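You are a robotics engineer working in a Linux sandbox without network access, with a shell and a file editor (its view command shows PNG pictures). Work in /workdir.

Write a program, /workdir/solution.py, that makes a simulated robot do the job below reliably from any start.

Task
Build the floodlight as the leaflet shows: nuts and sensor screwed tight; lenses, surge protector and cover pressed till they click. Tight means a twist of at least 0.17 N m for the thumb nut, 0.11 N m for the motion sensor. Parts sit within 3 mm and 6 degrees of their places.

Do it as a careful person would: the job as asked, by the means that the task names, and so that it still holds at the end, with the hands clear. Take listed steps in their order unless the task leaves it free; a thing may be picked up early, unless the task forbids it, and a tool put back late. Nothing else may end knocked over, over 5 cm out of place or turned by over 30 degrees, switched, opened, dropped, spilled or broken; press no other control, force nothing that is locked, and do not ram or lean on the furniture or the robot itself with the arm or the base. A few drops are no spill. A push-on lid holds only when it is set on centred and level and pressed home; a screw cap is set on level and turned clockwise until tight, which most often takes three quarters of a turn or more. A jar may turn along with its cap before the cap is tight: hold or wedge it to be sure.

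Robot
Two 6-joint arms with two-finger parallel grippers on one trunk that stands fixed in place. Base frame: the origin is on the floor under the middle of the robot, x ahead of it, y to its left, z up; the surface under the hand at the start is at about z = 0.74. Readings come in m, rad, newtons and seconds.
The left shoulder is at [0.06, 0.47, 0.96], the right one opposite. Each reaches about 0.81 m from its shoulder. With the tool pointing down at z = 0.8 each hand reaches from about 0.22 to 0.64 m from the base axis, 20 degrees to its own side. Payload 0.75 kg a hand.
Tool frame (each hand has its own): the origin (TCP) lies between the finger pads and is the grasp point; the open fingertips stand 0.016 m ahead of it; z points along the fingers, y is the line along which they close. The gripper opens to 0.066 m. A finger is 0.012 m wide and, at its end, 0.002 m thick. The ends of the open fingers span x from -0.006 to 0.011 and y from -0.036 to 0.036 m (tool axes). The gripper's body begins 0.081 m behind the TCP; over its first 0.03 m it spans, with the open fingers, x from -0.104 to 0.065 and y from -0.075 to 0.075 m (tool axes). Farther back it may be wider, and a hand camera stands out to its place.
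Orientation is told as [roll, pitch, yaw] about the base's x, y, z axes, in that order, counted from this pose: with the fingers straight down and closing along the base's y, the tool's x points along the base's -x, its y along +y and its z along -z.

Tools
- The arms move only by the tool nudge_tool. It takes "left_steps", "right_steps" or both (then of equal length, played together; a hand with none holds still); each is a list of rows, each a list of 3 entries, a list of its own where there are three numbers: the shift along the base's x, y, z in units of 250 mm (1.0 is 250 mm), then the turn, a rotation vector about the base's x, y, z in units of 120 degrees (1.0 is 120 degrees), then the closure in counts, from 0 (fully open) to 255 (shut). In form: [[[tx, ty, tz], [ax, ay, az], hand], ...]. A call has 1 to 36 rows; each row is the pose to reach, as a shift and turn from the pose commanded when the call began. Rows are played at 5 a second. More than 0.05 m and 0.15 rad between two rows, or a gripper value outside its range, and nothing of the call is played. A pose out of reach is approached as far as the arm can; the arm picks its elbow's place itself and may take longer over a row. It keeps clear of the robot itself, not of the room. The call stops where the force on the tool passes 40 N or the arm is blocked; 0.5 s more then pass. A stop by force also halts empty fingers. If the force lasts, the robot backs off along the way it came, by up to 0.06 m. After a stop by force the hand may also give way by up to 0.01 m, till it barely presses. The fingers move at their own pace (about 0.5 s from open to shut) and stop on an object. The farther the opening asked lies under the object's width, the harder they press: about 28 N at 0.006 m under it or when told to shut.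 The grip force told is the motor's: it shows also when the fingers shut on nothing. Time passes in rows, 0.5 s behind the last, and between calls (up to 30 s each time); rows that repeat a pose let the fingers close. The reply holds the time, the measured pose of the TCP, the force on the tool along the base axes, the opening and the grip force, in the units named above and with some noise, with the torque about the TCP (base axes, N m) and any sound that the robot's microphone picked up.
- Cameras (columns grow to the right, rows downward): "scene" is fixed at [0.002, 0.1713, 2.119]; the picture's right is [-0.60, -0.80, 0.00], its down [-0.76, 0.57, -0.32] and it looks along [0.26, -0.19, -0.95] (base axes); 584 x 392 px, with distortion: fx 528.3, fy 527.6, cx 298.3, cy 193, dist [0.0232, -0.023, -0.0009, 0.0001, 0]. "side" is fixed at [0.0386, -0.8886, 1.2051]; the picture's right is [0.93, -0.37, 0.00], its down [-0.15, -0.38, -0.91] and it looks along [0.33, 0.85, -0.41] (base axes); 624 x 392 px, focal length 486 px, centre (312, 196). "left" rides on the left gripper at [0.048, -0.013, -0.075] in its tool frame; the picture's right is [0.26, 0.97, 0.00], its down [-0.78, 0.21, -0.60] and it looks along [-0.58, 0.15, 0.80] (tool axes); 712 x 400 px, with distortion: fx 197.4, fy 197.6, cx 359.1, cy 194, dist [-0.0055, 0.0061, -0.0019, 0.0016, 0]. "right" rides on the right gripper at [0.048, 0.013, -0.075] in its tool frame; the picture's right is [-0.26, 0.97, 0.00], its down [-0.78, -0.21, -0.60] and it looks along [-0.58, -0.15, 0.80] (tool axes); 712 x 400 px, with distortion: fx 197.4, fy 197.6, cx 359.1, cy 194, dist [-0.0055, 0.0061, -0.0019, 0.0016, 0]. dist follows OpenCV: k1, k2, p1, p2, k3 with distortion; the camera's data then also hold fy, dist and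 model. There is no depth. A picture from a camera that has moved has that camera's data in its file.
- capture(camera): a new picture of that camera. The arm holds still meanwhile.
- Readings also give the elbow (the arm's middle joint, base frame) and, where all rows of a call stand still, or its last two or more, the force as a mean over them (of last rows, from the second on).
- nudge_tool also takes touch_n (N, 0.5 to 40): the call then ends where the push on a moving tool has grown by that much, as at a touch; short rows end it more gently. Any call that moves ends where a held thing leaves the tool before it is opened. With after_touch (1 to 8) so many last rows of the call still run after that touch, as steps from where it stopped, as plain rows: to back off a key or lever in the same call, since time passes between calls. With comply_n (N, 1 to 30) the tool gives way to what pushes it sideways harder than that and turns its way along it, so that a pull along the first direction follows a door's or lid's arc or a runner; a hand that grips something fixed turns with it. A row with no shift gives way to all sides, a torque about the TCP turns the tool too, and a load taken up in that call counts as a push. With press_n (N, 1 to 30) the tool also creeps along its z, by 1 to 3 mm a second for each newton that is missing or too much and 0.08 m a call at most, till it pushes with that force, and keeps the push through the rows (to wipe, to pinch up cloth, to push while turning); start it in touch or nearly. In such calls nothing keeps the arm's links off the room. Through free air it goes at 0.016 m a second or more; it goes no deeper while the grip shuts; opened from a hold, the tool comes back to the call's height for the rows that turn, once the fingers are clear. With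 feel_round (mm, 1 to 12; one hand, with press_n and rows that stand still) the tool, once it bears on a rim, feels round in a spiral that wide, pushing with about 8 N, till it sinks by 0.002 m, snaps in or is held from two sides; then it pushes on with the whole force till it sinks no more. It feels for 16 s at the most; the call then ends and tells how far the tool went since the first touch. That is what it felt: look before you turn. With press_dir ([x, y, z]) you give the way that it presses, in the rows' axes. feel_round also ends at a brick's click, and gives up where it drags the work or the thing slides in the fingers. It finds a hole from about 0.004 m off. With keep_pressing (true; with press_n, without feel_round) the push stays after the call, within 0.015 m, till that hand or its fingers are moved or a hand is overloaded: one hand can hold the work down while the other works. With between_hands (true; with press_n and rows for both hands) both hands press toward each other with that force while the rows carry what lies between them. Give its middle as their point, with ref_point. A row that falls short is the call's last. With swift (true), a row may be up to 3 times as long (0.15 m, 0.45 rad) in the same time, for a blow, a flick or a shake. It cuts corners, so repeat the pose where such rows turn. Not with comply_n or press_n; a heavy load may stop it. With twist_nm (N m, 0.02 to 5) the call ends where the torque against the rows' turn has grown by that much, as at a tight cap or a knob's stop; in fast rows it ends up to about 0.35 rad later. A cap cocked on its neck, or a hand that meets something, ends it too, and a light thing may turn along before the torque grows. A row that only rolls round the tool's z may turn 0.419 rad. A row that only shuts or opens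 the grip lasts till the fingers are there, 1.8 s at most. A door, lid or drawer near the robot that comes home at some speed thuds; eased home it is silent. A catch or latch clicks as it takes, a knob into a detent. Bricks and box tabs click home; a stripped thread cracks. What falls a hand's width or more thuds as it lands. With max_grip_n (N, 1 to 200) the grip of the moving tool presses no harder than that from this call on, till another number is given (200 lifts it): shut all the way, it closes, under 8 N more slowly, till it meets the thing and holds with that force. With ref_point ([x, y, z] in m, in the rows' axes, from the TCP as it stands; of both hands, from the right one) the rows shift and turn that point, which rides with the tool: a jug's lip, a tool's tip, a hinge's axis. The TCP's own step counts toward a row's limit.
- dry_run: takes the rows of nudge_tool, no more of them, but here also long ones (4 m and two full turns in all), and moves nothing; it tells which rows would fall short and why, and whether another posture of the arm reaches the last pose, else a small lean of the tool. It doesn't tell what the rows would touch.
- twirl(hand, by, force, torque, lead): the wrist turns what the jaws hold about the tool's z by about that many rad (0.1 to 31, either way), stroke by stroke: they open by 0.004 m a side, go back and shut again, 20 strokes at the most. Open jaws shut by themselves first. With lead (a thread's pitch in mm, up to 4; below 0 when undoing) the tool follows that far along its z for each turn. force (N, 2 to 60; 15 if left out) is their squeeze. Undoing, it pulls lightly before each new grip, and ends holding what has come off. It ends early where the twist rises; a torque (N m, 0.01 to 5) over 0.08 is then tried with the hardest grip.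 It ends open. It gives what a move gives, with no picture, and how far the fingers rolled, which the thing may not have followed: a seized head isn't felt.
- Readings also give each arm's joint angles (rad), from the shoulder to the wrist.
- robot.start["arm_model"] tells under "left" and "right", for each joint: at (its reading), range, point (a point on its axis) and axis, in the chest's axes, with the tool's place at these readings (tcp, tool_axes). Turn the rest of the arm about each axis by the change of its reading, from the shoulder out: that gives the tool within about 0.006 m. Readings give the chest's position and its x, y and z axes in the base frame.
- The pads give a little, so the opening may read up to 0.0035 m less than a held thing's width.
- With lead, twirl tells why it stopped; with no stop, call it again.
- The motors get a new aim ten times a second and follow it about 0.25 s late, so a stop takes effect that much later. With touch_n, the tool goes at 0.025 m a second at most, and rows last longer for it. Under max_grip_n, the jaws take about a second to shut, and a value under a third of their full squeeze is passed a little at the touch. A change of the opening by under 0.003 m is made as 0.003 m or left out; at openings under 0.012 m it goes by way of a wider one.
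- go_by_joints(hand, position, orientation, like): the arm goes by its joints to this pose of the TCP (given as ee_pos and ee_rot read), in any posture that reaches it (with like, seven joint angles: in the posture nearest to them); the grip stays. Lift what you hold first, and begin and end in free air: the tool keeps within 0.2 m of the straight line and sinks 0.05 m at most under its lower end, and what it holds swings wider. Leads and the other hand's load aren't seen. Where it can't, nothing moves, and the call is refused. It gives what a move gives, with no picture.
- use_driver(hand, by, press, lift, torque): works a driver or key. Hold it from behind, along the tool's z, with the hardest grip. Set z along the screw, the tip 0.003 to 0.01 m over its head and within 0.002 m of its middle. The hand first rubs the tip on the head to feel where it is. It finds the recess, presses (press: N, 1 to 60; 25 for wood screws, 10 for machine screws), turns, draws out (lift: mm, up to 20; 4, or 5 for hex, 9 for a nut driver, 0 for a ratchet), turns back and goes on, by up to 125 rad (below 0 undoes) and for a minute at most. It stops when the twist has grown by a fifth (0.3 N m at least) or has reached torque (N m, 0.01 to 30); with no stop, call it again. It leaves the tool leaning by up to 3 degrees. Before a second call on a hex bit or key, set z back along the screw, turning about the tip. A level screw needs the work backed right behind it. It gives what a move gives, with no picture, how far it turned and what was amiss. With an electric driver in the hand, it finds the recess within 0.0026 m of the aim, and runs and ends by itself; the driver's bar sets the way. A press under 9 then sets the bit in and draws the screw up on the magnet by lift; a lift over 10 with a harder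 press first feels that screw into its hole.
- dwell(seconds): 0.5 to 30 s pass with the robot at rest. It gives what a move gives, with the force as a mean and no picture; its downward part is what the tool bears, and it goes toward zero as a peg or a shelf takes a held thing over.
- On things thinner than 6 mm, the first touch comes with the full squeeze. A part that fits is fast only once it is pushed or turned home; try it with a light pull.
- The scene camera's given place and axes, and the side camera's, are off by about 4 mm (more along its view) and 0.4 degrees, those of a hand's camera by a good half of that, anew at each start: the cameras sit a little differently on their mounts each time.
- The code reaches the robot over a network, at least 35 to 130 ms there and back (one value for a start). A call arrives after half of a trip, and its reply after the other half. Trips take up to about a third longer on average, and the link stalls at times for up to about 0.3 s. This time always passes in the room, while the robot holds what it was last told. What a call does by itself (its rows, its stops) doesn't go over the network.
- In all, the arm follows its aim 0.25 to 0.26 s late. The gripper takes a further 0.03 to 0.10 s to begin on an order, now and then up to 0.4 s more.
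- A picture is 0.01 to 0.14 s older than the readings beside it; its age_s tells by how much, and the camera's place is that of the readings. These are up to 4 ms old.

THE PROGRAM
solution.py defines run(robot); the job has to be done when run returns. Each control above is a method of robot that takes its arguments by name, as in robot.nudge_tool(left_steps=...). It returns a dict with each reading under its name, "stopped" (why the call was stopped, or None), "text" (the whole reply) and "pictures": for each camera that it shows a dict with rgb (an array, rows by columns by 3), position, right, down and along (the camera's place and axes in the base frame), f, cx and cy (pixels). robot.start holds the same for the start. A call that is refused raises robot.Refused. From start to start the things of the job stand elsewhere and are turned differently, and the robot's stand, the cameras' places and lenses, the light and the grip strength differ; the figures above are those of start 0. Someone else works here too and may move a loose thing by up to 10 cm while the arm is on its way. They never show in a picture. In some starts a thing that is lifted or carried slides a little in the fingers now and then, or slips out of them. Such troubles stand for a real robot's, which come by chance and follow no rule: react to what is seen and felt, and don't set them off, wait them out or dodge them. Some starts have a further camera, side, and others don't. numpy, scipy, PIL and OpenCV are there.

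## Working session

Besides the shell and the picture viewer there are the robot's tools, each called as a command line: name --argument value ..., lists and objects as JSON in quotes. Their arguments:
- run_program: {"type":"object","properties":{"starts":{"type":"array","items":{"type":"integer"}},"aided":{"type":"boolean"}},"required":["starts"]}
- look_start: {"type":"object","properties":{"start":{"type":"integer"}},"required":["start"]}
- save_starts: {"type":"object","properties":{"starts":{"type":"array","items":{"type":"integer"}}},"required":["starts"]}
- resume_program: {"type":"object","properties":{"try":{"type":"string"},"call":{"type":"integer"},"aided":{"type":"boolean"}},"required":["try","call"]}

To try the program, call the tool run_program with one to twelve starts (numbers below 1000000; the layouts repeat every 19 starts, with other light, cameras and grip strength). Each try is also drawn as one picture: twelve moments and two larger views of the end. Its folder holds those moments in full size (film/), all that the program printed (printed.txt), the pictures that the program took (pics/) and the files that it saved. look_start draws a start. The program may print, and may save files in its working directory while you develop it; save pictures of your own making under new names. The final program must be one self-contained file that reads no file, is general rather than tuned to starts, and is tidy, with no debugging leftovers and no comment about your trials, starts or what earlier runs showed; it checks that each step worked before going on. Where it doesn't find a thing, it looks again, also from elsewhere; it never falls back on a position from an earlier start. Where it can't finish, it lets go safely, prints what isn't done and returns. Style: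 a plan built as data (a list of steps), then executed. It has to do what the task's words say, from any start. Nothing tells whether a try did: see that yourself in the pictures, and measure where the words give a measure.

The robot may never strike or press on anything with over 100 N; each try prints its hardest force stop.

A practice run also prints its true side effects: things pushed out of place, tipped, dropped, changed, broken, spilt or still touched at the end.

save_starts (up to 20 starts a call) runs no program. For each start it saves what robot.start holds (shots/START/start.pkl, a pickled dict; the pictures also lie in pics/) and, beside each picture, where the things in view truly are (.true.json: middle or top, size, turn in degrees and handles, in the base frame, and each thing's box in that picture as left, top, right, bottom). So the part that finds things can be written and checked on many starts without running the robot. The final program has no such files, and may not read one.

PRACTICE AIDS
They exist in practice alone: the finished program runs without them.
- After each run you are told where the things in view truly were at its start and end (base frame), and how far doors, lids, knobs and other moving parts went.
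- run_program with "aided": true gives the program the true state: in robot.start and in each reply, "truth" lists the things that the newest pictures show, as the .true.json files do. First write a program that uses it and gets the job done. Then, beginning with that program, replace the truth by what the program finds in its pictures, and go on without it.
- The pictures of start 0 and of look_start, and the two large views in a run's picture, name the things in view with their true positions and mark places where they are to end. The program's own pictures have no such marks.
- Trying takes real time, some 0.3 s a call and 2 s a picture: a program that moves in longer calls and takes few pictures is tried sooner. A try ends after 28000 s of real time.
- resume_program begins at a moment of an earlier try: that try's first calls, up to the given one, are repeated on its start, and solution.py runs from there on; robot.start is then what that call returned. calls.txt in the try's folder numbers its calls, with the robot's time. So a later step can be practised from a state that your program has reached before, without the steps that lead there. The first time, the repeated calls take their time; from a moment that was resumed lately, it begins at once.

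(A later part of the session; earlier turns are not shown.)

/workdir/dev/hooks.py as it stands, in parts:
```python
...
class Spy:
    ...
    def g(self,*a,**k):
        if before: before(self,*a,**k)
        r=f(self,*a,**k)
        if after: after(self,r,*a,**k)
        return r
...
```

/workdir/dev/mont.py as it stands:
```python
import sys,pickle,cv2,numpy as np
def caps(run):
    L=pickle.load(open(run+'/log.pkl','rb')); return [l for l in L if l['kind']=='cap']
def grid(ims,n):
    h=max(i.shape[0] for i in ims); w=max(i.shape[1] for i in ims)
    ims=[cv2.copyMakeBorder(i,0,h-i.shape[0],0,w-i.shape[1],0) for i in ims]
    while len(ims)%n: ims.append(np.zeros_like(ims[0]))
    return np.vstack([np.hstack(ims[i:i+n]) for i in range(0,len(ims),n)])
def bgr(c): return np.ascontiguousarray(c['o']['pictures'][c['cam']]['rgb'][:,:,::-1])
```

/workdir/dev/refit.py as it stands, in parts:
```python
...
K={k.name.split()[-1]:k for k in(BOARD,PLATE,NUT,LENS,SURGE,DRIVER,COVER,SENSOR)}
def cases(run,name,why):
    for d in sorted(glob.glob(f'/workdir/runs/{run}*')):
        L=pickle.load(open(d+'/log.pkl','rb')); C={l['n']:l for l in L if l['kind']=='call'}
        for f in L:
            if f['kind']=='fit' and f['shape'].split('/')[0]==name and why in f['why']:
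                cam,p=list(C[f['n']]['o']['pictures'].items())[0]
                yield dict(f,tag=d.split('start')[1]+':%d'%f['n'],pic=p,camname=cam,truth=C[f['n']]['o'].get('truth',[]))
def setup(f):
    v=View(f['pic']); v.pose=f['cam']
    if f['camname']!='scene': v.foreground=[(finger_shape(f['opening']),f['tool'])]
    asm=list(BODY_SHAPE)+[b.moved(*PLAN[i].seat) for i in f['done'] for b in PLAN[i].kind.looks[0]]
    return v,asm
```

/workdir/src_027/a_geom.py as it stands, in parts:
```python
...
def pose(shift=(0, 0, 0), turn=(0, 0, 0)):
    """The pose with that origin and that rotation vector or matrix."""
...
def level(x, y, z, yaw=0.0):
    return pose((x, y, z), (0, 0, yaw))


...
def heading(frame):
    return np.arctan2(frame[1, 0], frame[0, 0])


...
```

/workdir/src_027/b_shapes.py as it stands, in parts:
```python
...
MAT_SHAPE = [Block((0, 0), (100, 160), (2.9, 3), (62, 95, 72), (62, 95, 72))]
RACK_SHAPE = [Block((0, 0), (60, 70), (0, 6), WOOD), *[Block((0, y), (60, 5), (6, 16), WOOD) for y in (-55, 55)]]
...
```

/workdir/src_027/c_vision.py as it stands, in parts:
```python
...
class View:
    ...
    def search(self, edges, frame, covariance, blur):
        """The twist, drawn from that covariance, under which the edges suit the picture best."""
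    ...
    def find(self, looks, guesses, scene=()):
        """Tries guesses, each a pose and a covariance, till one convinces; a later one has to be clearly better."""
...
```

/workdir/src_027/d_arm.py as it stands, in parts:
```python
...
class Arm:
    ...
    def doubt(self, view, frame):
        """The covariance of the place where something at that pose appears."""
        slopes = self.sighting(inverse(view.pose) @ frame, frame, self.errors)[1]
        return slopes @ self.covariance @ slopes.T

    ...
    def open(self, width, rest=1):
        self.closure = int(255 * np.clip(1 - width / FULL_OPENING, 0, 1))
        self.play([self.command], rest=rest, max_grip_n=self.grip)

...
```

```bash
cd /workdir && sed -e 's/  */ /g' runs/027_start5/log.txt | sed -n 518,560p | cut -c1-170; echo ......; sed -e 's/  */ /g' runs/027_start18/log.txt | sed -n 492,526p | cut -c1-170
```

```text
 410 625.3 fit lens/0 1.00 [-0.1 0.2 -0.3 -0. -0. -0. ]
 410 625.3 found [246.7 -88.9 740.2] slant 0 true [ -0.8 0.1 -0.2 0. 168. ]
 411 626.6 mv l [251. -86. 769.] miss [ 1.5 0.9 -1.5 0.7 -0. 0.1] e [-2 15 -8 -8 16 9]
 412 627.6 st [ 0.4 -0.5 -3.3 0.2] e [-1 10 -5 -8 6 10] F [ 2 -4 5]
 413 628.9 st [-1. 1.1 -5.2 -0.1] e [-1 40 0 -5 0 4] F [ 9 -20 -7]
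 414 629.7 st [-1. 1.2 -5. -0.1] e [-1 42 1 -2 -2 0] F [ 8 -20 -8]
 415 630.5 st [-1.1 1.2 -4.8 -0.3] e [-1 42 1 -1 -2 -5] F [ 10 -20 -8]
 416 631.4 st [-0.9 2.1 -4.6 0.1] e [-1 40 3 0 -1 -2] F [ 6 -14 -8]
 417 632.2 st [-0.7 2.5 -4.5 0.2] e [-1 40 4 -3 1 3] F [ 8 -17 -8]
 418 633.1 st [-0.6 2.5 -4.1 0.2] e [-1 40 4 -5 4 7] F [ 9 -20 -8]
 419 634.5 open (0,) 22.30 32.80
 420 638.4 mv l [385. 75. 830.] miss [-0.1 0. 1. -0.1 0. -0.3] e [-1 3 4 4 2 -7]
 421 638.4 fit body 0.76 [ 0.9 0.1 0.5 0.1 0.4 -0.2]
 421 638.4 fit lens/0 0.85 [ 0.1 0.5 0.3 0. -0. -0. ]
 421 638.4 held [ 2.5 -0.1 23.1] part [ -37.9 28.6 67.3 -0. -0.1 -165. ] true [ -0.3 0.5 0.7 2. -132. ]
 422 640.4 mv l [386. 76. 818.] miss [-0.5 0.5 0.6 0.1 -0.1 -0.2] e [ 3 2 18 -4 1 -1]
 423 640.4 fit body 0.71 [0.2 0.2 0.4 0. 0.3 0. ]
 423 640.4 fit lens/0 0.79 [ 0. 0.2 -0.1 0. -0. -0. ]
 423 640.4 held [ 2.3 -0.1 23.3] part [ -37.2 29.4 55.2 -0.5 0.4 -165.2] true [ -0.2 0.6 0.8 2. -132. ]
 424 643.7 st [-0. 0.9 0.6 0. ] e [-1 4 15 3 8 -5] F [-8 9 3] z 49.3 true [ -0.6 -0.9 0.7 2. -132. ]
 425 644.6 st [ 0.2 -0.7 1.2 -0.1] e [ 0 14 11 4 9 -7] F [-5 5 0] z 49.9 true [ 0.2 -0.3 0.1 2. -132. ]
 426 645.4 st [ 0.4 -0.8 1.3 -0.1] e [ 0 14 10 5 8 -10] F [-5 6 1] z 50.0 true [ -0. -0.2 0. 2. -132. ]
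 427 646.2 st [ 0.7 -0.8 1.4 0.2] e [ 0 14 10 5 5 -5] F [-5 6 1] z 50.1 true [ -0.3 -0.2 0.9 2. -132. ]
 428 647.0 st [ 0.9 -0.8 1.6 0.2] e [ 0 14 9 5 2 -3] F [-2 2 0] z 50.3 true [ -0.5 -0.2 0.7 2. -132. ]
 429 647.9 st [1. 0.3 1.3 0.2] e [ 0 14 10 0 1 1] F [-5 6 0] z 50.0 true [ -0.6 -0.3 1. 2. -132. ]
 430 648.7 st [1. 0.4 1.3 0.3] e [ 0 13 10 -5 -2 8] F [-4 6 0] z 50.0 true [ -0.6 -0.4 1. 2. -132. ]
 431 649.7 st 1 [-0.8 0.9 -0.4 -0.2] e [ 0 3 8 -4 4 3] F [-4 4 3] z 42.3 true [ 0.2 0.2 0.7 3. -132. ]
 432 650.6 st 1 [-0.1 -0.4 3.7 -0.3] e [ 0 1 9 -1 -1 0] F [-1 0 5] z 38.4 true [ 0.5 -0.6 0.6 2. -132. ]
 433 651.4 st 1 [ 0.1 -0.3 3.4 -0.3] e [-1 -4 7 1 5 -2] F [-7 7 9] z 38.1 true [ 0.3 -0.6 0.9 2. -132. ]
 434 652.2 st 4 [ 0.2 -0.4 3.3 -0.3] e [ -2 -10 5 3 0 -3] F [-2 3 13] z 38.0 true [ 0.2 -0.5 1. 2. -132. ]
 434 652.2 LEFT 1.79
 435 653.5 st 12 [ 0.2 0.4 -0.2 -0.1] e [ -1 -17 -8 1 -11 -2] F [ 0 0 13] z 37.8 true [ 0. -1. 0.2 2. -132. ]
 436 654.7 st 18 [ 0.1 0. -0.1 -0.1] e [ -2 -29 -16 3 -16 -5] F [ 5 -5 22] z 37.7 true [ -0.1 -1. 0.3 2. -133. ]
 437 656.0 st 24 [-0.1 0.1 -0.1 -0.1] e [ -2 -41 -23 7 -21 -9] F [ 5 -4 25] z 37.6 true [ 0.1 -1.1 0.4 2. -133. ]
 437 656.0 TROUBLE the lens hasn't clicked home
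 437 656.0 PUT [288. 132. 740.]
 438 660.2 mv l [287. 135. 777.] miss [ 0.1 -0.7 0.4 -0.2 0. -0.1] e [ -1 4 4 12 -1 -14]
 439 661.0 st 1 [-0.3 -0.7 16.3 -0. ] e [ -2 3 4 19 -3 -18] F [1 0 4] z 9.3 true [ 0.2 -0.1 -0.3 0. -131. ]
 440 661.8 st 1 [-1.7 1.1 10.6 0. ] e [-1 3 4 10 6 -7] F [0 0 5] z 3.6 true [ -0.4 0.1 -0.6 1. -131. ]
 441 662.9 st 1 [-1.5 0.1 6.4 -0.1] e [ 0 1 4 13 4 -11] F [-1 4 8] z -0.6 true [ 0.4 0.1 0.6 0. -131. ]
 442 663.7 st 1 [-0.4 -0.9 6.2 -0.1] e [ 0 -10 3 0 9 1] F [-6 7 19] z -0.8 true [ -0.7 0. 0.8 1. -131. ]
 443 664.5 st 4 [-0.2 -1.5 6.3 -0.2] e [ 0 -16 1 6 3 -6] F [-4 5 20] z -0.7 true [ 0. 0.6 0.7 1. -132. ]
 443 664.5 LEFT 5.75
......
 401 603.8 st [-0.7 -0.5 -4.8 -0. ] e [-1 10 4 -5 0 2] F [-4 10 3]
 402 605.0 st [-1.2 0.5 -4.3 -0.1] e [ 0 41 4 -2 -2 -1] F [ 10 -24 -8]
 403 605.8 st [-1.2 0.5 -4.1 -0.1] e [ 0 41 4 1 -4 -3] F [ 7 -19 -7]
 404 606.5 st [-1.6 2.4 -4.1 -0.1] e [-1 38 11 3 -2 -6] F [ 3 -5 -6]
 405 607.3 st [ 0.5 1.4 -2.4 -0.2] e [-1 40 7 -1 0 -7] F [ 9 -23 -7]
 406 608.1 st [-0. 1.2 -2.1 0.2] e [-1 37 8 -3 0 -2] F [ 4 -11 -6]
 407 609.4 open (0,) 22.40 28.00
 408 613.7 mv l [378. 95. 830.] miss [-0.7 1.2 -0.1 0.1 0.1 -0.1] e [-1 2 8 0 1 -3]
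 409 613.7 fit body 0.77 [-0.3 -0.8 0.6 0.1 0.9 0. ]
 409 613.7 fit lens/0 0.98 [-0.4 1.2 0.5 -0. -0.1 -0. ]
 409 613.7 held [ 0.8 0.4 23.9] part [ -37.3 1.9 66.5 -0.3 0.2 -165.2] true [ 0.4 0.8 0.5 0. -125. ]
 410 615.6 mv l [377. 95. 819.] miss [-1.4 1.4 0. 0.2 0.1 -0.3] e [ 2 1 23 -1 1 -5]
 411 615.6 fit body 0.78 [ 0.2 -0. 0.5 0.1 0.8 -0. ]
 411 615.6 fit lens/0 0.72 [-0.1 0. -0.1 0. -0. 0. ]
 411 615.6 held [ 0.8 0.5 23.9] part [ -38.5 2. 55.1 -1.4 0.6 -165.3] true [ 0.4 0.7 0.9 1. -125. ]
 412 617.0 st [ 0.5 -0.5 3. -0. ] e [ 2 1 20 -3 4 -2] F [-8 8 3] z 52.0 true [ -0.1 1.3 0. 0. -124. ]
 413 617.8 st [ 1.9 -1.3 3.9 0.3] e [ 2 13 16 -5 1 5] F [-4 5 0] z 52.9 true [ -0.5 1.1 0.1 0. -124. ]
 414 618.8 st [ 1.8 -1.6 0.3 0.2] e [ 2 6 12 -5 -2 5] F [-7 8 2] z 49.3 true [ -0.4 1.3 0.7 0. -124. ]
 415 619.5 st [ 1.2 -0.5 0.1 0.1] e [ 1 12 13 -6 -5 7] F [-5 5 -1] z 49.1 true [ 0.2 1.3 0.9 1. -124. ]
 416 620.3 st [ 1.1 -0.4 0.1 0.1] e [ 2 13 12 -10 -7 11] F [-2 2 0] z 49.1 true [ -0.7 1.2 0.9 1. -124. ]
 417 621.1 st [-0.3 -0.3 1.1 -0.4] e [ 0 13 8 -1 2 -3] F [-4 3 0] z 50.1 true [ -0.3 1.1 -0.1 1. -125. ]
 418 622.0 st 1 [ 0.3 -0.3 -0.2 0. ] e [ 0 3 8 0 -3 -1] F [-3 3 3] z 42.8 true [ 0.1 1.1 0.2 1. -124. ]
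 419 622.8 st 1 [ 0.2 -0.8 3.9 -0. ] e [-1 1 7 3 0 -4] F [-2 2 4] z 39.0 true [ 0.2 1.5 0. 1. -124. ]
 420 623.6 st 1 [ 0.4 -0.7 2.1 0.1] e [-1 -2 8 1 0 -1] F [-5 6 8] z 37.2 true [ -0. 1.5 0.8 1. -124. ]
 420 623.6 LEFT 0.95
 421 624.8 st 12 [-0. 0.1 -0.2 0. ] e [ 0 -17 -6 2 -12 1] F [ 1 -2 15] z 36.9 true [ -0. 1.3 0.1 1. -124. ]
 422 626.0 st 18 [-0. 0. -0.1 -0.2] e [ 1 -28 -16 -2 -13 2] F [-2 3 19] z 36.8 true [ -0.1 1.2 0.2 1. -125. ]
 423 627.1 st 24 [-0. 0.2 -0.1 -0.2] e [ -1 -40 -23 6 -15 -7] F [-1 0 26] z 36.7 true [ 0. 1.1 0.3 1. -125. ]
 423 627.1 TROUBLE the lens hasn't clicked home
 423 627.1 PUT [288. 168. 740.]
 424 631.2 mv l [287. 170. 780.] miss [ 1.3 -1.6 2.1 -0. -0.2 0.1] e [ 1 2 -3 -8 7 9]
 425 631.9 st 1 [ 0.4 -0.2 18.6 0.1] e [ 1 0 -1 -9 9 10] F [ 2 -1 5] z 11.6 true [ -0.9 -0. 0.4 0. -110. ]
 426 632.7 st 1 [ 0.1 0.5 13.5 0. ] e [ 1 3 -1 -11 10 11] F [0 0 4] z 6.5 true [ -0.6 0.3 0.5 0. -110. ]
 427 633.5 st 1 [0.8 0.2 8.8 0.1] e [ 1 3 -2 -15 7 17] F [ 1 -1 5] z 1.8 true [ -1.3 0.6 0.2 0. -110. ]
 428 634.2 st 1 [ 0.6 0.1 6.1 -0. ] e [ 1 -4 -1 -12 12 11] F [-2 1 10] z -0.9 true [ -1.1 0.7 0.9 0. -110. ]
```

```bash
cd /workdir && sed -e 's/  */ /g' runs/027_start2/log.txt | sed -n 510,540p | cut -c1-170; echo ......; sed -e 's/  */ /g' runs/027_start16/log.txt | sed -n 448,470p | cut -c1-170
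```

```text
 405 614.1 fit lens/0 0.85 [ 0.1 -0.1 0.6 -0. -0. 0. ]
 405 614.1 DONE lens true [ 1.5 -0.4 0. 0. -20. ]
 405 614.1 STEP 8 lens
 406 619.8 mv l [ 300. 598. 1011.] miss [-0.4 -1.8 1.5 0.6 -0.8 -0.3] e [ 8 6 14 -1 -11 1]
 407 619.8 fit body 0.60 [ 0.3 -0.5 0. 0. 0. -0.1]
 407 619.8 SURVEY 5 of 5 [] body [425.7 88.1 1.1] []
 407 619.8 PICK lens [244. 130. 740.] left lean 4.00 yaw -0.00 cost 2.06
 408 625.7 mv l [241. 131. 823.] miss [-1.3 1.1 1.2 -0.2 -0.2 -0.2] e [ 2 -5 14 -1 -5 0]
 409 625.7 fit lens/0 0.87 [-1.2 2.4 -2.5 7.9 2. 0. ]
 409 625.7 found [246.4 131.2 737.5] slant 8 true [ -1.8 -0.2 2.5 0. -146. ]
 409 625.7 PICK lens [246. 131. 737.] left lean 12.00 yaw 0.14 cost 2.21
 410 627.9 mv l [243. 130. 821.] miss [ 0.5 -0. 1. 0.1 0.1 0.2] e [-2 4 0 1 6 2]
 411 627.9 fit lens/0 0.88 [ 0.1 0. -0. 0. 0. -0. ]
 411 627.9 found [246.4 131.2 737.5] slant 8 true [ -1.8 -0.1 2.5 0. -146. ]
 412 629.3 mv l [246. 130. 783.] miss [ 1. -0.2 1.3 -0. -0.1 0. ] e [ 0 2 1 -2 4 0]
 413 629.3 fit lens/0 0.73 [-0.1 -0.1 0.1 -0.1 -0. -0. ]
 413 629.3 found [246.3 131.2 737.6] slant 8 true [ -1.7 -0.2 2.4 0. -146. ]
 414 630.5 mv l [246. 130. 768.] miss [ 0.8 -0. 0.3 -0. -0.1 -0. ] e [ 0 4 3 -2 0 0]
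 415 631.2 st [ 0.7 -0. 1.1 -0. ] e [ 0 2 4 -5 1 2] F [ 1 -2 5]
 416 632.6 open (0,) 22.40 32.90
 417 637.0 mv l [386. 146. 830.] miss [-1.9 1. -1.6 0.3 0.5 0.5] e [0 8 5 5 6 5]
 418 637.0 fit body 0.78 [ 0.5 -0.1 0.1 0. 0.2 0.1]
 418 637.0 fit lens/0 0.98 [-0.3 -2.2 2. -6.8 -0.1 -0. ]
 418 637.0 TROUBLE the lens sits askew in the fingers
 418 637.0 PUT [288. 168. 740.]
 419 641.9 mv l [290. 166. 779.] miss [1. 0.1 0.6 0.1 0.1 0.1] e [-2 5 0 0 6 0]
 420 642.6 st 1 [ 0.9 0.5 16. 0.2] e [-3 2 3 0 1 1] F [ 2 -1 5] z 9.0 true [ -0.3 0.5 1. 1. 169. ]
 421 643.4 st 1 [ 0.6 1. 11.4 0.2] e [-3 1 6 0 -1 0] F [ 2 -1 5] z 4.4 true [ -0. 1.1 0.6 1. 169. ]
 422 644.1 st 1 [0.6 1. 7.6 0.2] e [-2 0 6 -2 -1 3] F [ 1 -2 5] z 0.6 true [ 0. 1.1 0.4 1. 169. ]
 423 644.9 st 1 [0.4 1.5 6. 0.2] e [-2 -6 7 -2 6 2] F [-1 2 11] z -1.0 true [ 0.2 0.5 1. 1. 169. ]
 424 645.7 st 1 [0.6 1.2 5.9 0.1] e [ -2 -10 7 -2 8 2] F [-3 4 18] z -1.1 true [ -0. 0.9 1.1 1. 169. ]
......
 358 555.5 SURVEY 6 of 6 [] body [423.5 -50.7 0. ] []
 358 555.5 PICK lens [244. -94. 740.] right lean 4.00 yaw 30.00 cost 1.38
 359 561.9 mv r [242. -96. 821.] miss [ 0.1 -0.7 -0.4 -0.4 0.2 0. ] e [-1 8 1 -1 7 -1]
 360 561.9 fit lens/0 0.96 [-0.5 2.6 -1.5 9. -1.2 -0. ]
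 360 561.9 found [246. -92.2 738.5] slant 9 true [ -2.4 -0.9 1.5 0. -107. ]
 360 561.9 PICK lens [246. -92. 738.] right lean -8.00 yaw 165.35 cost 4.49
 361 567.4 mv r [247. -94. 820.] miss [ 0. 0.8 0.5 0.1 -0. -0. ] e [1 4 2 1 0 1]
 362 567.4 fit lens/0 0.82 [ 0.2 1.1 0.9 0. 0. -0. ]
 362 567.4 found [244.9 -91.8 739.2] slant 9 true [ -1.3 -1.3 0.8 0. -107. ]
 363 569.0 mv r [244. -93. 785.] miss [ 1.1 0.5 1.9 0.3 -0.1 -0.1] e [-3 0 4 1 0 -2]
 364 569.0 fit lens/0 0.86 [ 0.1 -0.2 0.9 0.1 0.1 0. ]
 364 569.0 found [245. -91.8 740.2] slant 9 true [ -1.4 -1.4 -0.2 0. -107. ]
 365 570.2 mv r [244. -93. 771.] miss [ 0.8 0.6 1.4 0.2 -0.2 -0.1] e [ 1 1 5 -2 -1 2]
 366 571.0 st [ 0.4 0.2 1. -0.1] e [ 2 2 6 -7 -1 7] F [-1 0 4]
 367 572.4 open (0,) 22.60 33.40
 368 577.4 mv r [385. -24. 830.] miss [-1.2 -0.8 -1.4 -0.2 -0.1 0.3] e [ 2 4 11 -4 -4 -1]
 369 577.4 fit body 0.82 [-0.2 0.3 -0. 0.2 -0.3 0. ]
 369 577.4 fit lens/0 0.83 [ 0.1 1.6 -0.3 7.9 0.1 -0. ]
 369 577.4 TROUBLE the lens sits askew in the fingers
 369 577.4 PUT [276. -96. 740.]
 370 582.0 mv r [276. -95. 782.] miss [ 0.6 1.2 1.7 0.3 -0.2 -0.1] e [ 0 1 3 0 -1 2]
 371 582.8 st 1 [-0.1 0.1 18. -0.2] e [0 3 0 2 5 1] F [1 1 6] z 11.0 true [ -0.3 -0.2 -1. 5. 148. ]
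 372 583.5 st 1 [-0.2 -0.2 12.2 -0.1] e [0 5 1 1 4 1] F [0 0 4] z 5.2 true [ -0.2 0.1 -1.2 5. 148. ]
```

```bash
cd /workdir && cat > dev/lens.py <<'EOF'
import sys,glob,re
rows=[]
for d in sorted(glob.glob(f'runs/{sys.argv[1]}_*')):
    kind=None
    for l in open(d+'/log.txt'):
        l=re.sub(r' +',' ',l).replace('[ ','[')
        m=re.search(r'PICK (.*) \[.* (left|right) lean (\S+)',l)
        if m: kind,lean=m[1],float(m[3]); push=0; snap=False
        m=re.search(r'held \[(\S+) (\S+) (\S+?) ?\]',l)
        if m: held=[float(x) for x in m.groups()]
        if 'heard: snap' in l: snap=True
        m=re.search(r' st (12|18|24) ',l)
        if m: push=int(m[1])
        if kind==sys.argv[2] and ('DONE' in l or "hasn't clicked" in l): rows.append((held[2],held[0],lean,push,snap,d[9:]))
for r in sorted(rows): print(*r)
EOF
python3 dev/lens.py 027 lens | awk '{printf "%s | ", $0; if(NR%3==0) print ""}'
```

```text
23.0 -0.2 0.0 12 True start2 | 23.1 -0.0 0.0 12 True start16 | 23.3 2.3 -16.0 24 False start5 | 
23.4 -1.3 0.0 12 True start18 | 23.5 -0.8 0.0 12 True start13 | 23.5 -0.6 0.0 12 True start0 | 
23.6 -0.4 0.0 18 True start17 | 23.7 -0.0 0.0 12 True start13 | 23.7 0.1 0.0 12 True start5 | 
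23.8 -0.1 0.0 12 True start6 | 23.9 0.8 -12.0 24 False start18 | 24.0 0.4 0.0 12 True start13 | 
24.2 -0.8 0.0 18 True start18 | 24.2 0.9 -4.0 12 True start17 | 24.3 2.0 -8.0 18 True start6 | 
24.5 -1.1 0.0 12 True start12 | 24.5 0.1 0.0 12 True start16 | 24.5 0.5 0.0 12 True start0 | 
24.7 -0.9 0.0 18 True start12 | 24.8 -0.6 0.0 12 True start16 | 24.8 -0.1 0.0 12 True start2 | 
24.8 -0.0 0.0 18 True start12 | 24.9 -1.4 0.0 12 True start2 | 25.0 -1.0 0.0 18 True start17 | 
25.0 -0.5 0.0 12 True start16 | 25.0 -0.3 0.0 12 True start12 | 25.0 -0.1 0.0 12 True start0 | 
25.0 -0.0 0.0 12 True start14 | 25.1 0.3 0.0 18 True start6 | 25.1 0.7 0.0 12 True start13 | 
25.2 -1.0 0.0 18 True start4 | 25.2 1.5 -4.0 18 True start17 | 25.3 1.2 0.0 12 True start5 | 
25.3 2.0 -8.0 18 True start14 | 25.4 -0.3 0.0 12 True start0 | 25.4 0.7 0.0 12 True start14 | 
25.6 0.7 -4.0 18 True start5 | 25.7 -0.8 0.0 12 True start18 | 25.8 0.2 0.0 12 True start17 | 
25.9 -0.9 0.0 18 True start4 | 25.9 -0.8 4.0 12 True start0 | 26.0 0.2 0.0 12 True start16 | 
26.1 1.8 -4.0 12 True start14 | 26.2 -2.8 12.0 12 True start6 | 26.2 0.2 0.0 12 True start12 | 
26.2 3.1 -12.0 12 True start4 | 26.2 4.3 -12.0 18 True start5 | 26.3 0.9 0.0 12 True start13 | 
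26.4 1.0 -8.0 12 True start18 | 26.4 4.0 -16.0 18 True start2 | 26.6 0.4 0.0 18 True start4 | 
26.6 1.4 -4.0 12 True start5 | 26.7 1.6 0.0 18 True start14 | 27.2 -4.5 16.0 12 True start6 | 
27.2 3.8 -12.0 18 True start4 | 27.3 3.7 -12.0 12 True start2 | 27.9 4.3 -16.0 12 True start18 | 
```

```bash
cd /workdir && cat dev/refit.py dev/r6.py
```

```text
"""helpers to fit logged pictures again"""
import sys; sys.path.insert(0,'/workdir/dev')
from lib import *
import lib
K={k.name.split()[-1]:k for k in(BOARD,PLATE,NUT,LENS,SURGE,DRIVER,COVER,SENSOR)}
def cases(run,name,why):
    for d in sorted(glob.glob(f'/workdir/runs/{run}*')):
        L=pickle.load(open(d+'/log.pkl','rb')); C={l['n']:l for l in L if l['kind']=='call'}
        for f in L:
            if f['kind']=='fit' and f['shape'].split('/')[0]==name and why in f['why']:
                cam,p=list(C[f['n']]['o']['pictures'].items())[0]
                yield dict(f,tag=d.split('start')[1]+':%d'%f['n'],pic=p,camname=cam,truth=C[f['n']]['o'].get('truth',[]))
def setup(f):
    v=View(f['pic']); v.pose=f['cam']
    if f['camname']!='scene': v.foreground=[(finger_shape(f['opening']),f['tool'])]
    asm=list(BODY_SHAPE)+[b.moved(*PLAN[i].seat) for i in f['done'] for b in PLAN[i].kind.looks[0]]
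    return v,asm
from refit import *
for name in('board','plate','nut','driver','sensor'):
    kind=K[name]; R=[]
    for f in list(cases('024',name,'inspect'))+list(cases('027',name,'inspect')):
        v,asm=setup(f); sc=[(asm,f['body'])]; t=3 if kind.turns<ROUND else .3
        a=v.find(kind.looks,[(f['frame'],kind.doubt(.7,.7,.5,.2,.2,.5))],sc); b=v.find(kind.looks,[(f['frame'],kind.doubt(1,1,2,t,t,1))],sc)
        c=[t for t in f['truth'] if t['name'].endswith(kind.name)]; t=min(c,key=lambda t:np.linalg.norm(np.array(t['centre'])*1000-a.pose[:3,3]-(0,0,9)))
        R.append([a.score,b.score,*twist(inverse(f['frame'])@a.pose)[:3],*(twist(inverse(f['frame'])@b.pose)*[1,1,1,57,57,57])[2:5],t['tilt']])
        if t['tilt']>1: print(f['tag'],np.round(R[-1],2))
    R=np.array(R); g=R[R[:,-1]<2]; print(name,len(g),'\n min',g.min(0),'\n med',np.median(g,0),'\n max',g.max(0))
```

```bash
cd /workdir && cat dev/lib.py && cat > dev/r7.py <<'EOF'
from refit import *
for name in K:
    kind=K[name]; R=[]
    for f in list(cases('027',name,'visit')):
        v,asm=setup(f); sc=[(MAT_SHAPE,f['mat']),(asm,f['body'])]+[(RACK_SHAPE,p) for _,p in f['scene'][2:]]
        length,turn=kind.size[1],20 if kind.traits else 6
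        fr=f['frame']; flat=level(*fr[:3,3],heading(fr))
        a=v.find(kind.looks,[(flat,kind.doubt(9,9,1+length/70,.3,.3,turn))],sc); b=v.find(kind.looks,[(fr,kind.doubt(10,10,6,7,7,turn))],sc)
        c=[t for t in f['truth'] if t['name'].endswith(kind.name)]
        t=min(c,key=lambda t:np.linalg.norm(np.array(t['centre'])*1000-a.pose[:3,3]-(0,0,9))) if c else None
        d=np.linalg.norm((np.array(t['centre'])*1000-fr[:3,3])[:2]) if t else 99
        e=np.abs(b.pose[2,:2])*kind.size[:2]/2
        R.append([a.score,b.score,*e,t['tilt'] if t else 99,d])
        if R[-1][4]>1 or a.score<=.75 or d>15: print('  ',f['tag'],np.round(R[-1],2))
    R=np.array(R); g=R[(R[:,4]<2)&(R[:,5]<15)]; print(name,len(g),' min',g.min(0),'\n med',np.median(g,0),' max',g.max(0),flush=True)
EOF
cd dev && time python3 r7.py
```

```text
import glob,sys,pickle,json,os
sys.path.insert(0,'/workdir/dev')
for _f in sorted(glob.glob('/workdir/src/*.py')): exec(compile(open(_f).read(),_f,'exec'),globals())
from mont import grid,caps
np.set_printoptions(suppress=True,linewidth=200,precision=2)
def draw(view,items,scene=(),sc=2,crop=None,gamma=.8):
    im=cv2.resize((255*(view.rgb/255)**gamma).astype(np.uint8)[:,:,::-1],None,fx=sc,fy=sc,interpolation=cv2.INTER_CUBIC)
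    for i,(sh,fr) in enumerate(items):
        e=view.edges(sh,fr,[x for j,x in enumerate(items) if j!=i]+list(scene))
        if not len(e.points): continue
        off,st=view.measure(e,2)
        for (x,y),r,s in zip(e.pixels,off,st): cv2.circle(im,(int((x+.5)*sc),int((y+.5)*sc)),1,(0,255,0) if abs(r)<.8 and s>4 else (0,0,255),-1)
    if crop is not None:
        x,y,w,h=crop; x=int(np.clip(x-w/2,0,view.rgb.shape[1]-w)); y=int(np.clip(y-h/2,0,view.rgb.shape[0]-h)); im=im[int(y*sc):int((y+h)*sc),int(x*sc):int((x+w)*sc)]
    return np.ascontiguousarray(im[::-1,::-1])
def start(s): return pickle.load(open(f'/workdir/shots/{s}/start.pkl','rb'))
def truth(s):
    seen={}
    for f in glob.glob(f'/workdir/shots/{s}/pics/*.true.json'):
        for t in json.load(open(f))['things']: seen[t['name'],tuple(t['centre'])]=t
    return list(seen.values())
def nominal_mount(n):
    s=1 if n=='left' else -1
    return pose((47.7,-12.6*s,-75.15),rotation_vector(np.array([[.2562*s,.9666,0],[-.7755,.2056*s,-.5969],[-.577,.1529*s,.8023]]).T))
board 12  min [0.98 0.98 0.02 0.06 0.   0.01] 
 med [0.99 0.99 0.09 0.39 0.   5.66]  max [ 1.    1.    0.19  0.94  0.   10.77]
   15:53 [0.73 0.73 0.14 0.01 0.   5.66]
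   15:67 [0.49 0.77 1.25 9.95 6.   7.52]
   15:140 [0.61 0.82 0.65 0.4  0.   5.2 ]
   15:180 [0.62 0.63 1.53 0.81 0.   2.33]
   15:182 [0.65 0.64 0.3  0.66 0.   4.83]
   15:212 [ 0.09  0.04  1.75 12.97 13.   99.51]
   15:216 [ 0.07  0.04  0.68 53.72 13.   99.51]
   15:220 [ 0.09  0.02  0.11 31.87 13.   99.51]
   15:224 [ 0.12  0.09  7.16 15.03 13.   95.63]
   5:53 [ 0.74  0.73  0.34  0.15  0.   10.01]
plate 21  min [0.61 0.63 0.   0.01 0.   1.42] 
 med [0.79 0.79 0.27 0.25 0.   5.2 ]  max [ 0.85  0.87  2.79  2.82  0.   10.77]
nut 26  min [0.81 0.85 0.01 0.   0.   1.41] 
 med [0.99 0.99 0.15 0.31 0.   7.07]  max [ 1.    1.    0.41  1.35  0.   10.3 ]
   0:312 [ 0.95  0.96  0.13  0.13  0.   15.03]
   12:304 [ 0.94  0.96  0.18  0.04  0.   50.36]
   12:306 [ 0.99  1.    0.22  0.01  0.   21.25]
   12:436 [0.68 0.76 0.55 0.99 0.   3.31]
   14:436 [ 0.    0.05  0.17  0.11  0.   62.17]
   16:360 [0.71 0.96 0.25 1.87 0.   9.22]
   2:409 [0.7  0.87 0.42 1.66 0.   5.83]
   2:411 [0.73 1.   0.68 2.37 0.   7.56]
lens 66  min [0.68 0.42 0.   0.01 0.   0.  ] 
 med [0.91 0.92 0.09 0.23 0.   5.96]  max [ 1.    1.    0.68  2.95  0.   14.04]
   17:446 [ 0.97  0.98  0.22  0.09  0.   50.25]
   17:448 [ 0.95  0.98  0.73  0.06  0.   20.18]
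protector 16  min [0.91 0.91 0.   0.01 0.   2.24] 
 med [1.   1.   0.07 0.13 0.   6.25]  max [ 1.    1.    0.34  0.28  0.   11.18]
   17:491 [ 0.96  0.97  0.14  0.51  0.   15.23]
driver 23  min [0.82 0.82 0.01 0.09 0.   1.86] 
 med [0.98 0.99 0.22 0.54 0.   6.4 ]  max [ 1.    1.    0.91  1.09  0.   10.3 ]
   17:565 [ 0.99  1.    0.06  0.41  0.   16.28]
cover 17  min [0.88 0.87 0.03 0.05 0.   1.43] 
 med [0.98 0.98 0.44 0.31 0.   5.83]  max [ 1.    1.    0.81  0.93  0.   11.  ]
sensor 15  min [0.89 0.2  0.   0.04 0.   1.24] 
 med [0.93 0.93 0.07 0.28 0.   6.4 ]  max [ 0.96  0.97  0.38  0.6   0.   12.17]
real	2m28.059s
user	2m25.901s
sys	0m3.322s
```

```bash
cd /workdir && for d in runs/024_* runs/027_*; do awk -v d=$d '/STEP/{s=$0} /held thing left/ && /TROUBLE/{print d, s, "call", $1}' $d/log.txt; done; grep -l "held thing left" runs/0*/log.txt
```

```text
runs/024_start2   26   58.1 STEP 0 diode board call 37
runs/024_start5  130  177.1 STEP 2 thumb nut call 141
runs/024_start8   49   92.7 STEP 1 lens plate call 60
runs/027_start12   78  133.9 STEP 2 thumb nut call 89
runs/027_start15   49   93.6 STEP 1 lens plate call 60
runs/027_start15   49   93.6 STEP 1 lens plate call 205
runs/027_start18   78  129.6 STEP 2 thumb nut call 209
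runs/027_start5  550  822.9 STEP 10 lamp driver call 562
runs/014_start0/log.txt
runs/016_start0/log.txt
runs/024_start11/log.txt
runs/024_start2/log.txt
runs/024_start5/log.txt
runs/024_start8/log.txt
runs/027_start12/log.txt
runs/027_start15/log.txt
runs/027_start18/log.txt
runs/027_start5/log.txt
```

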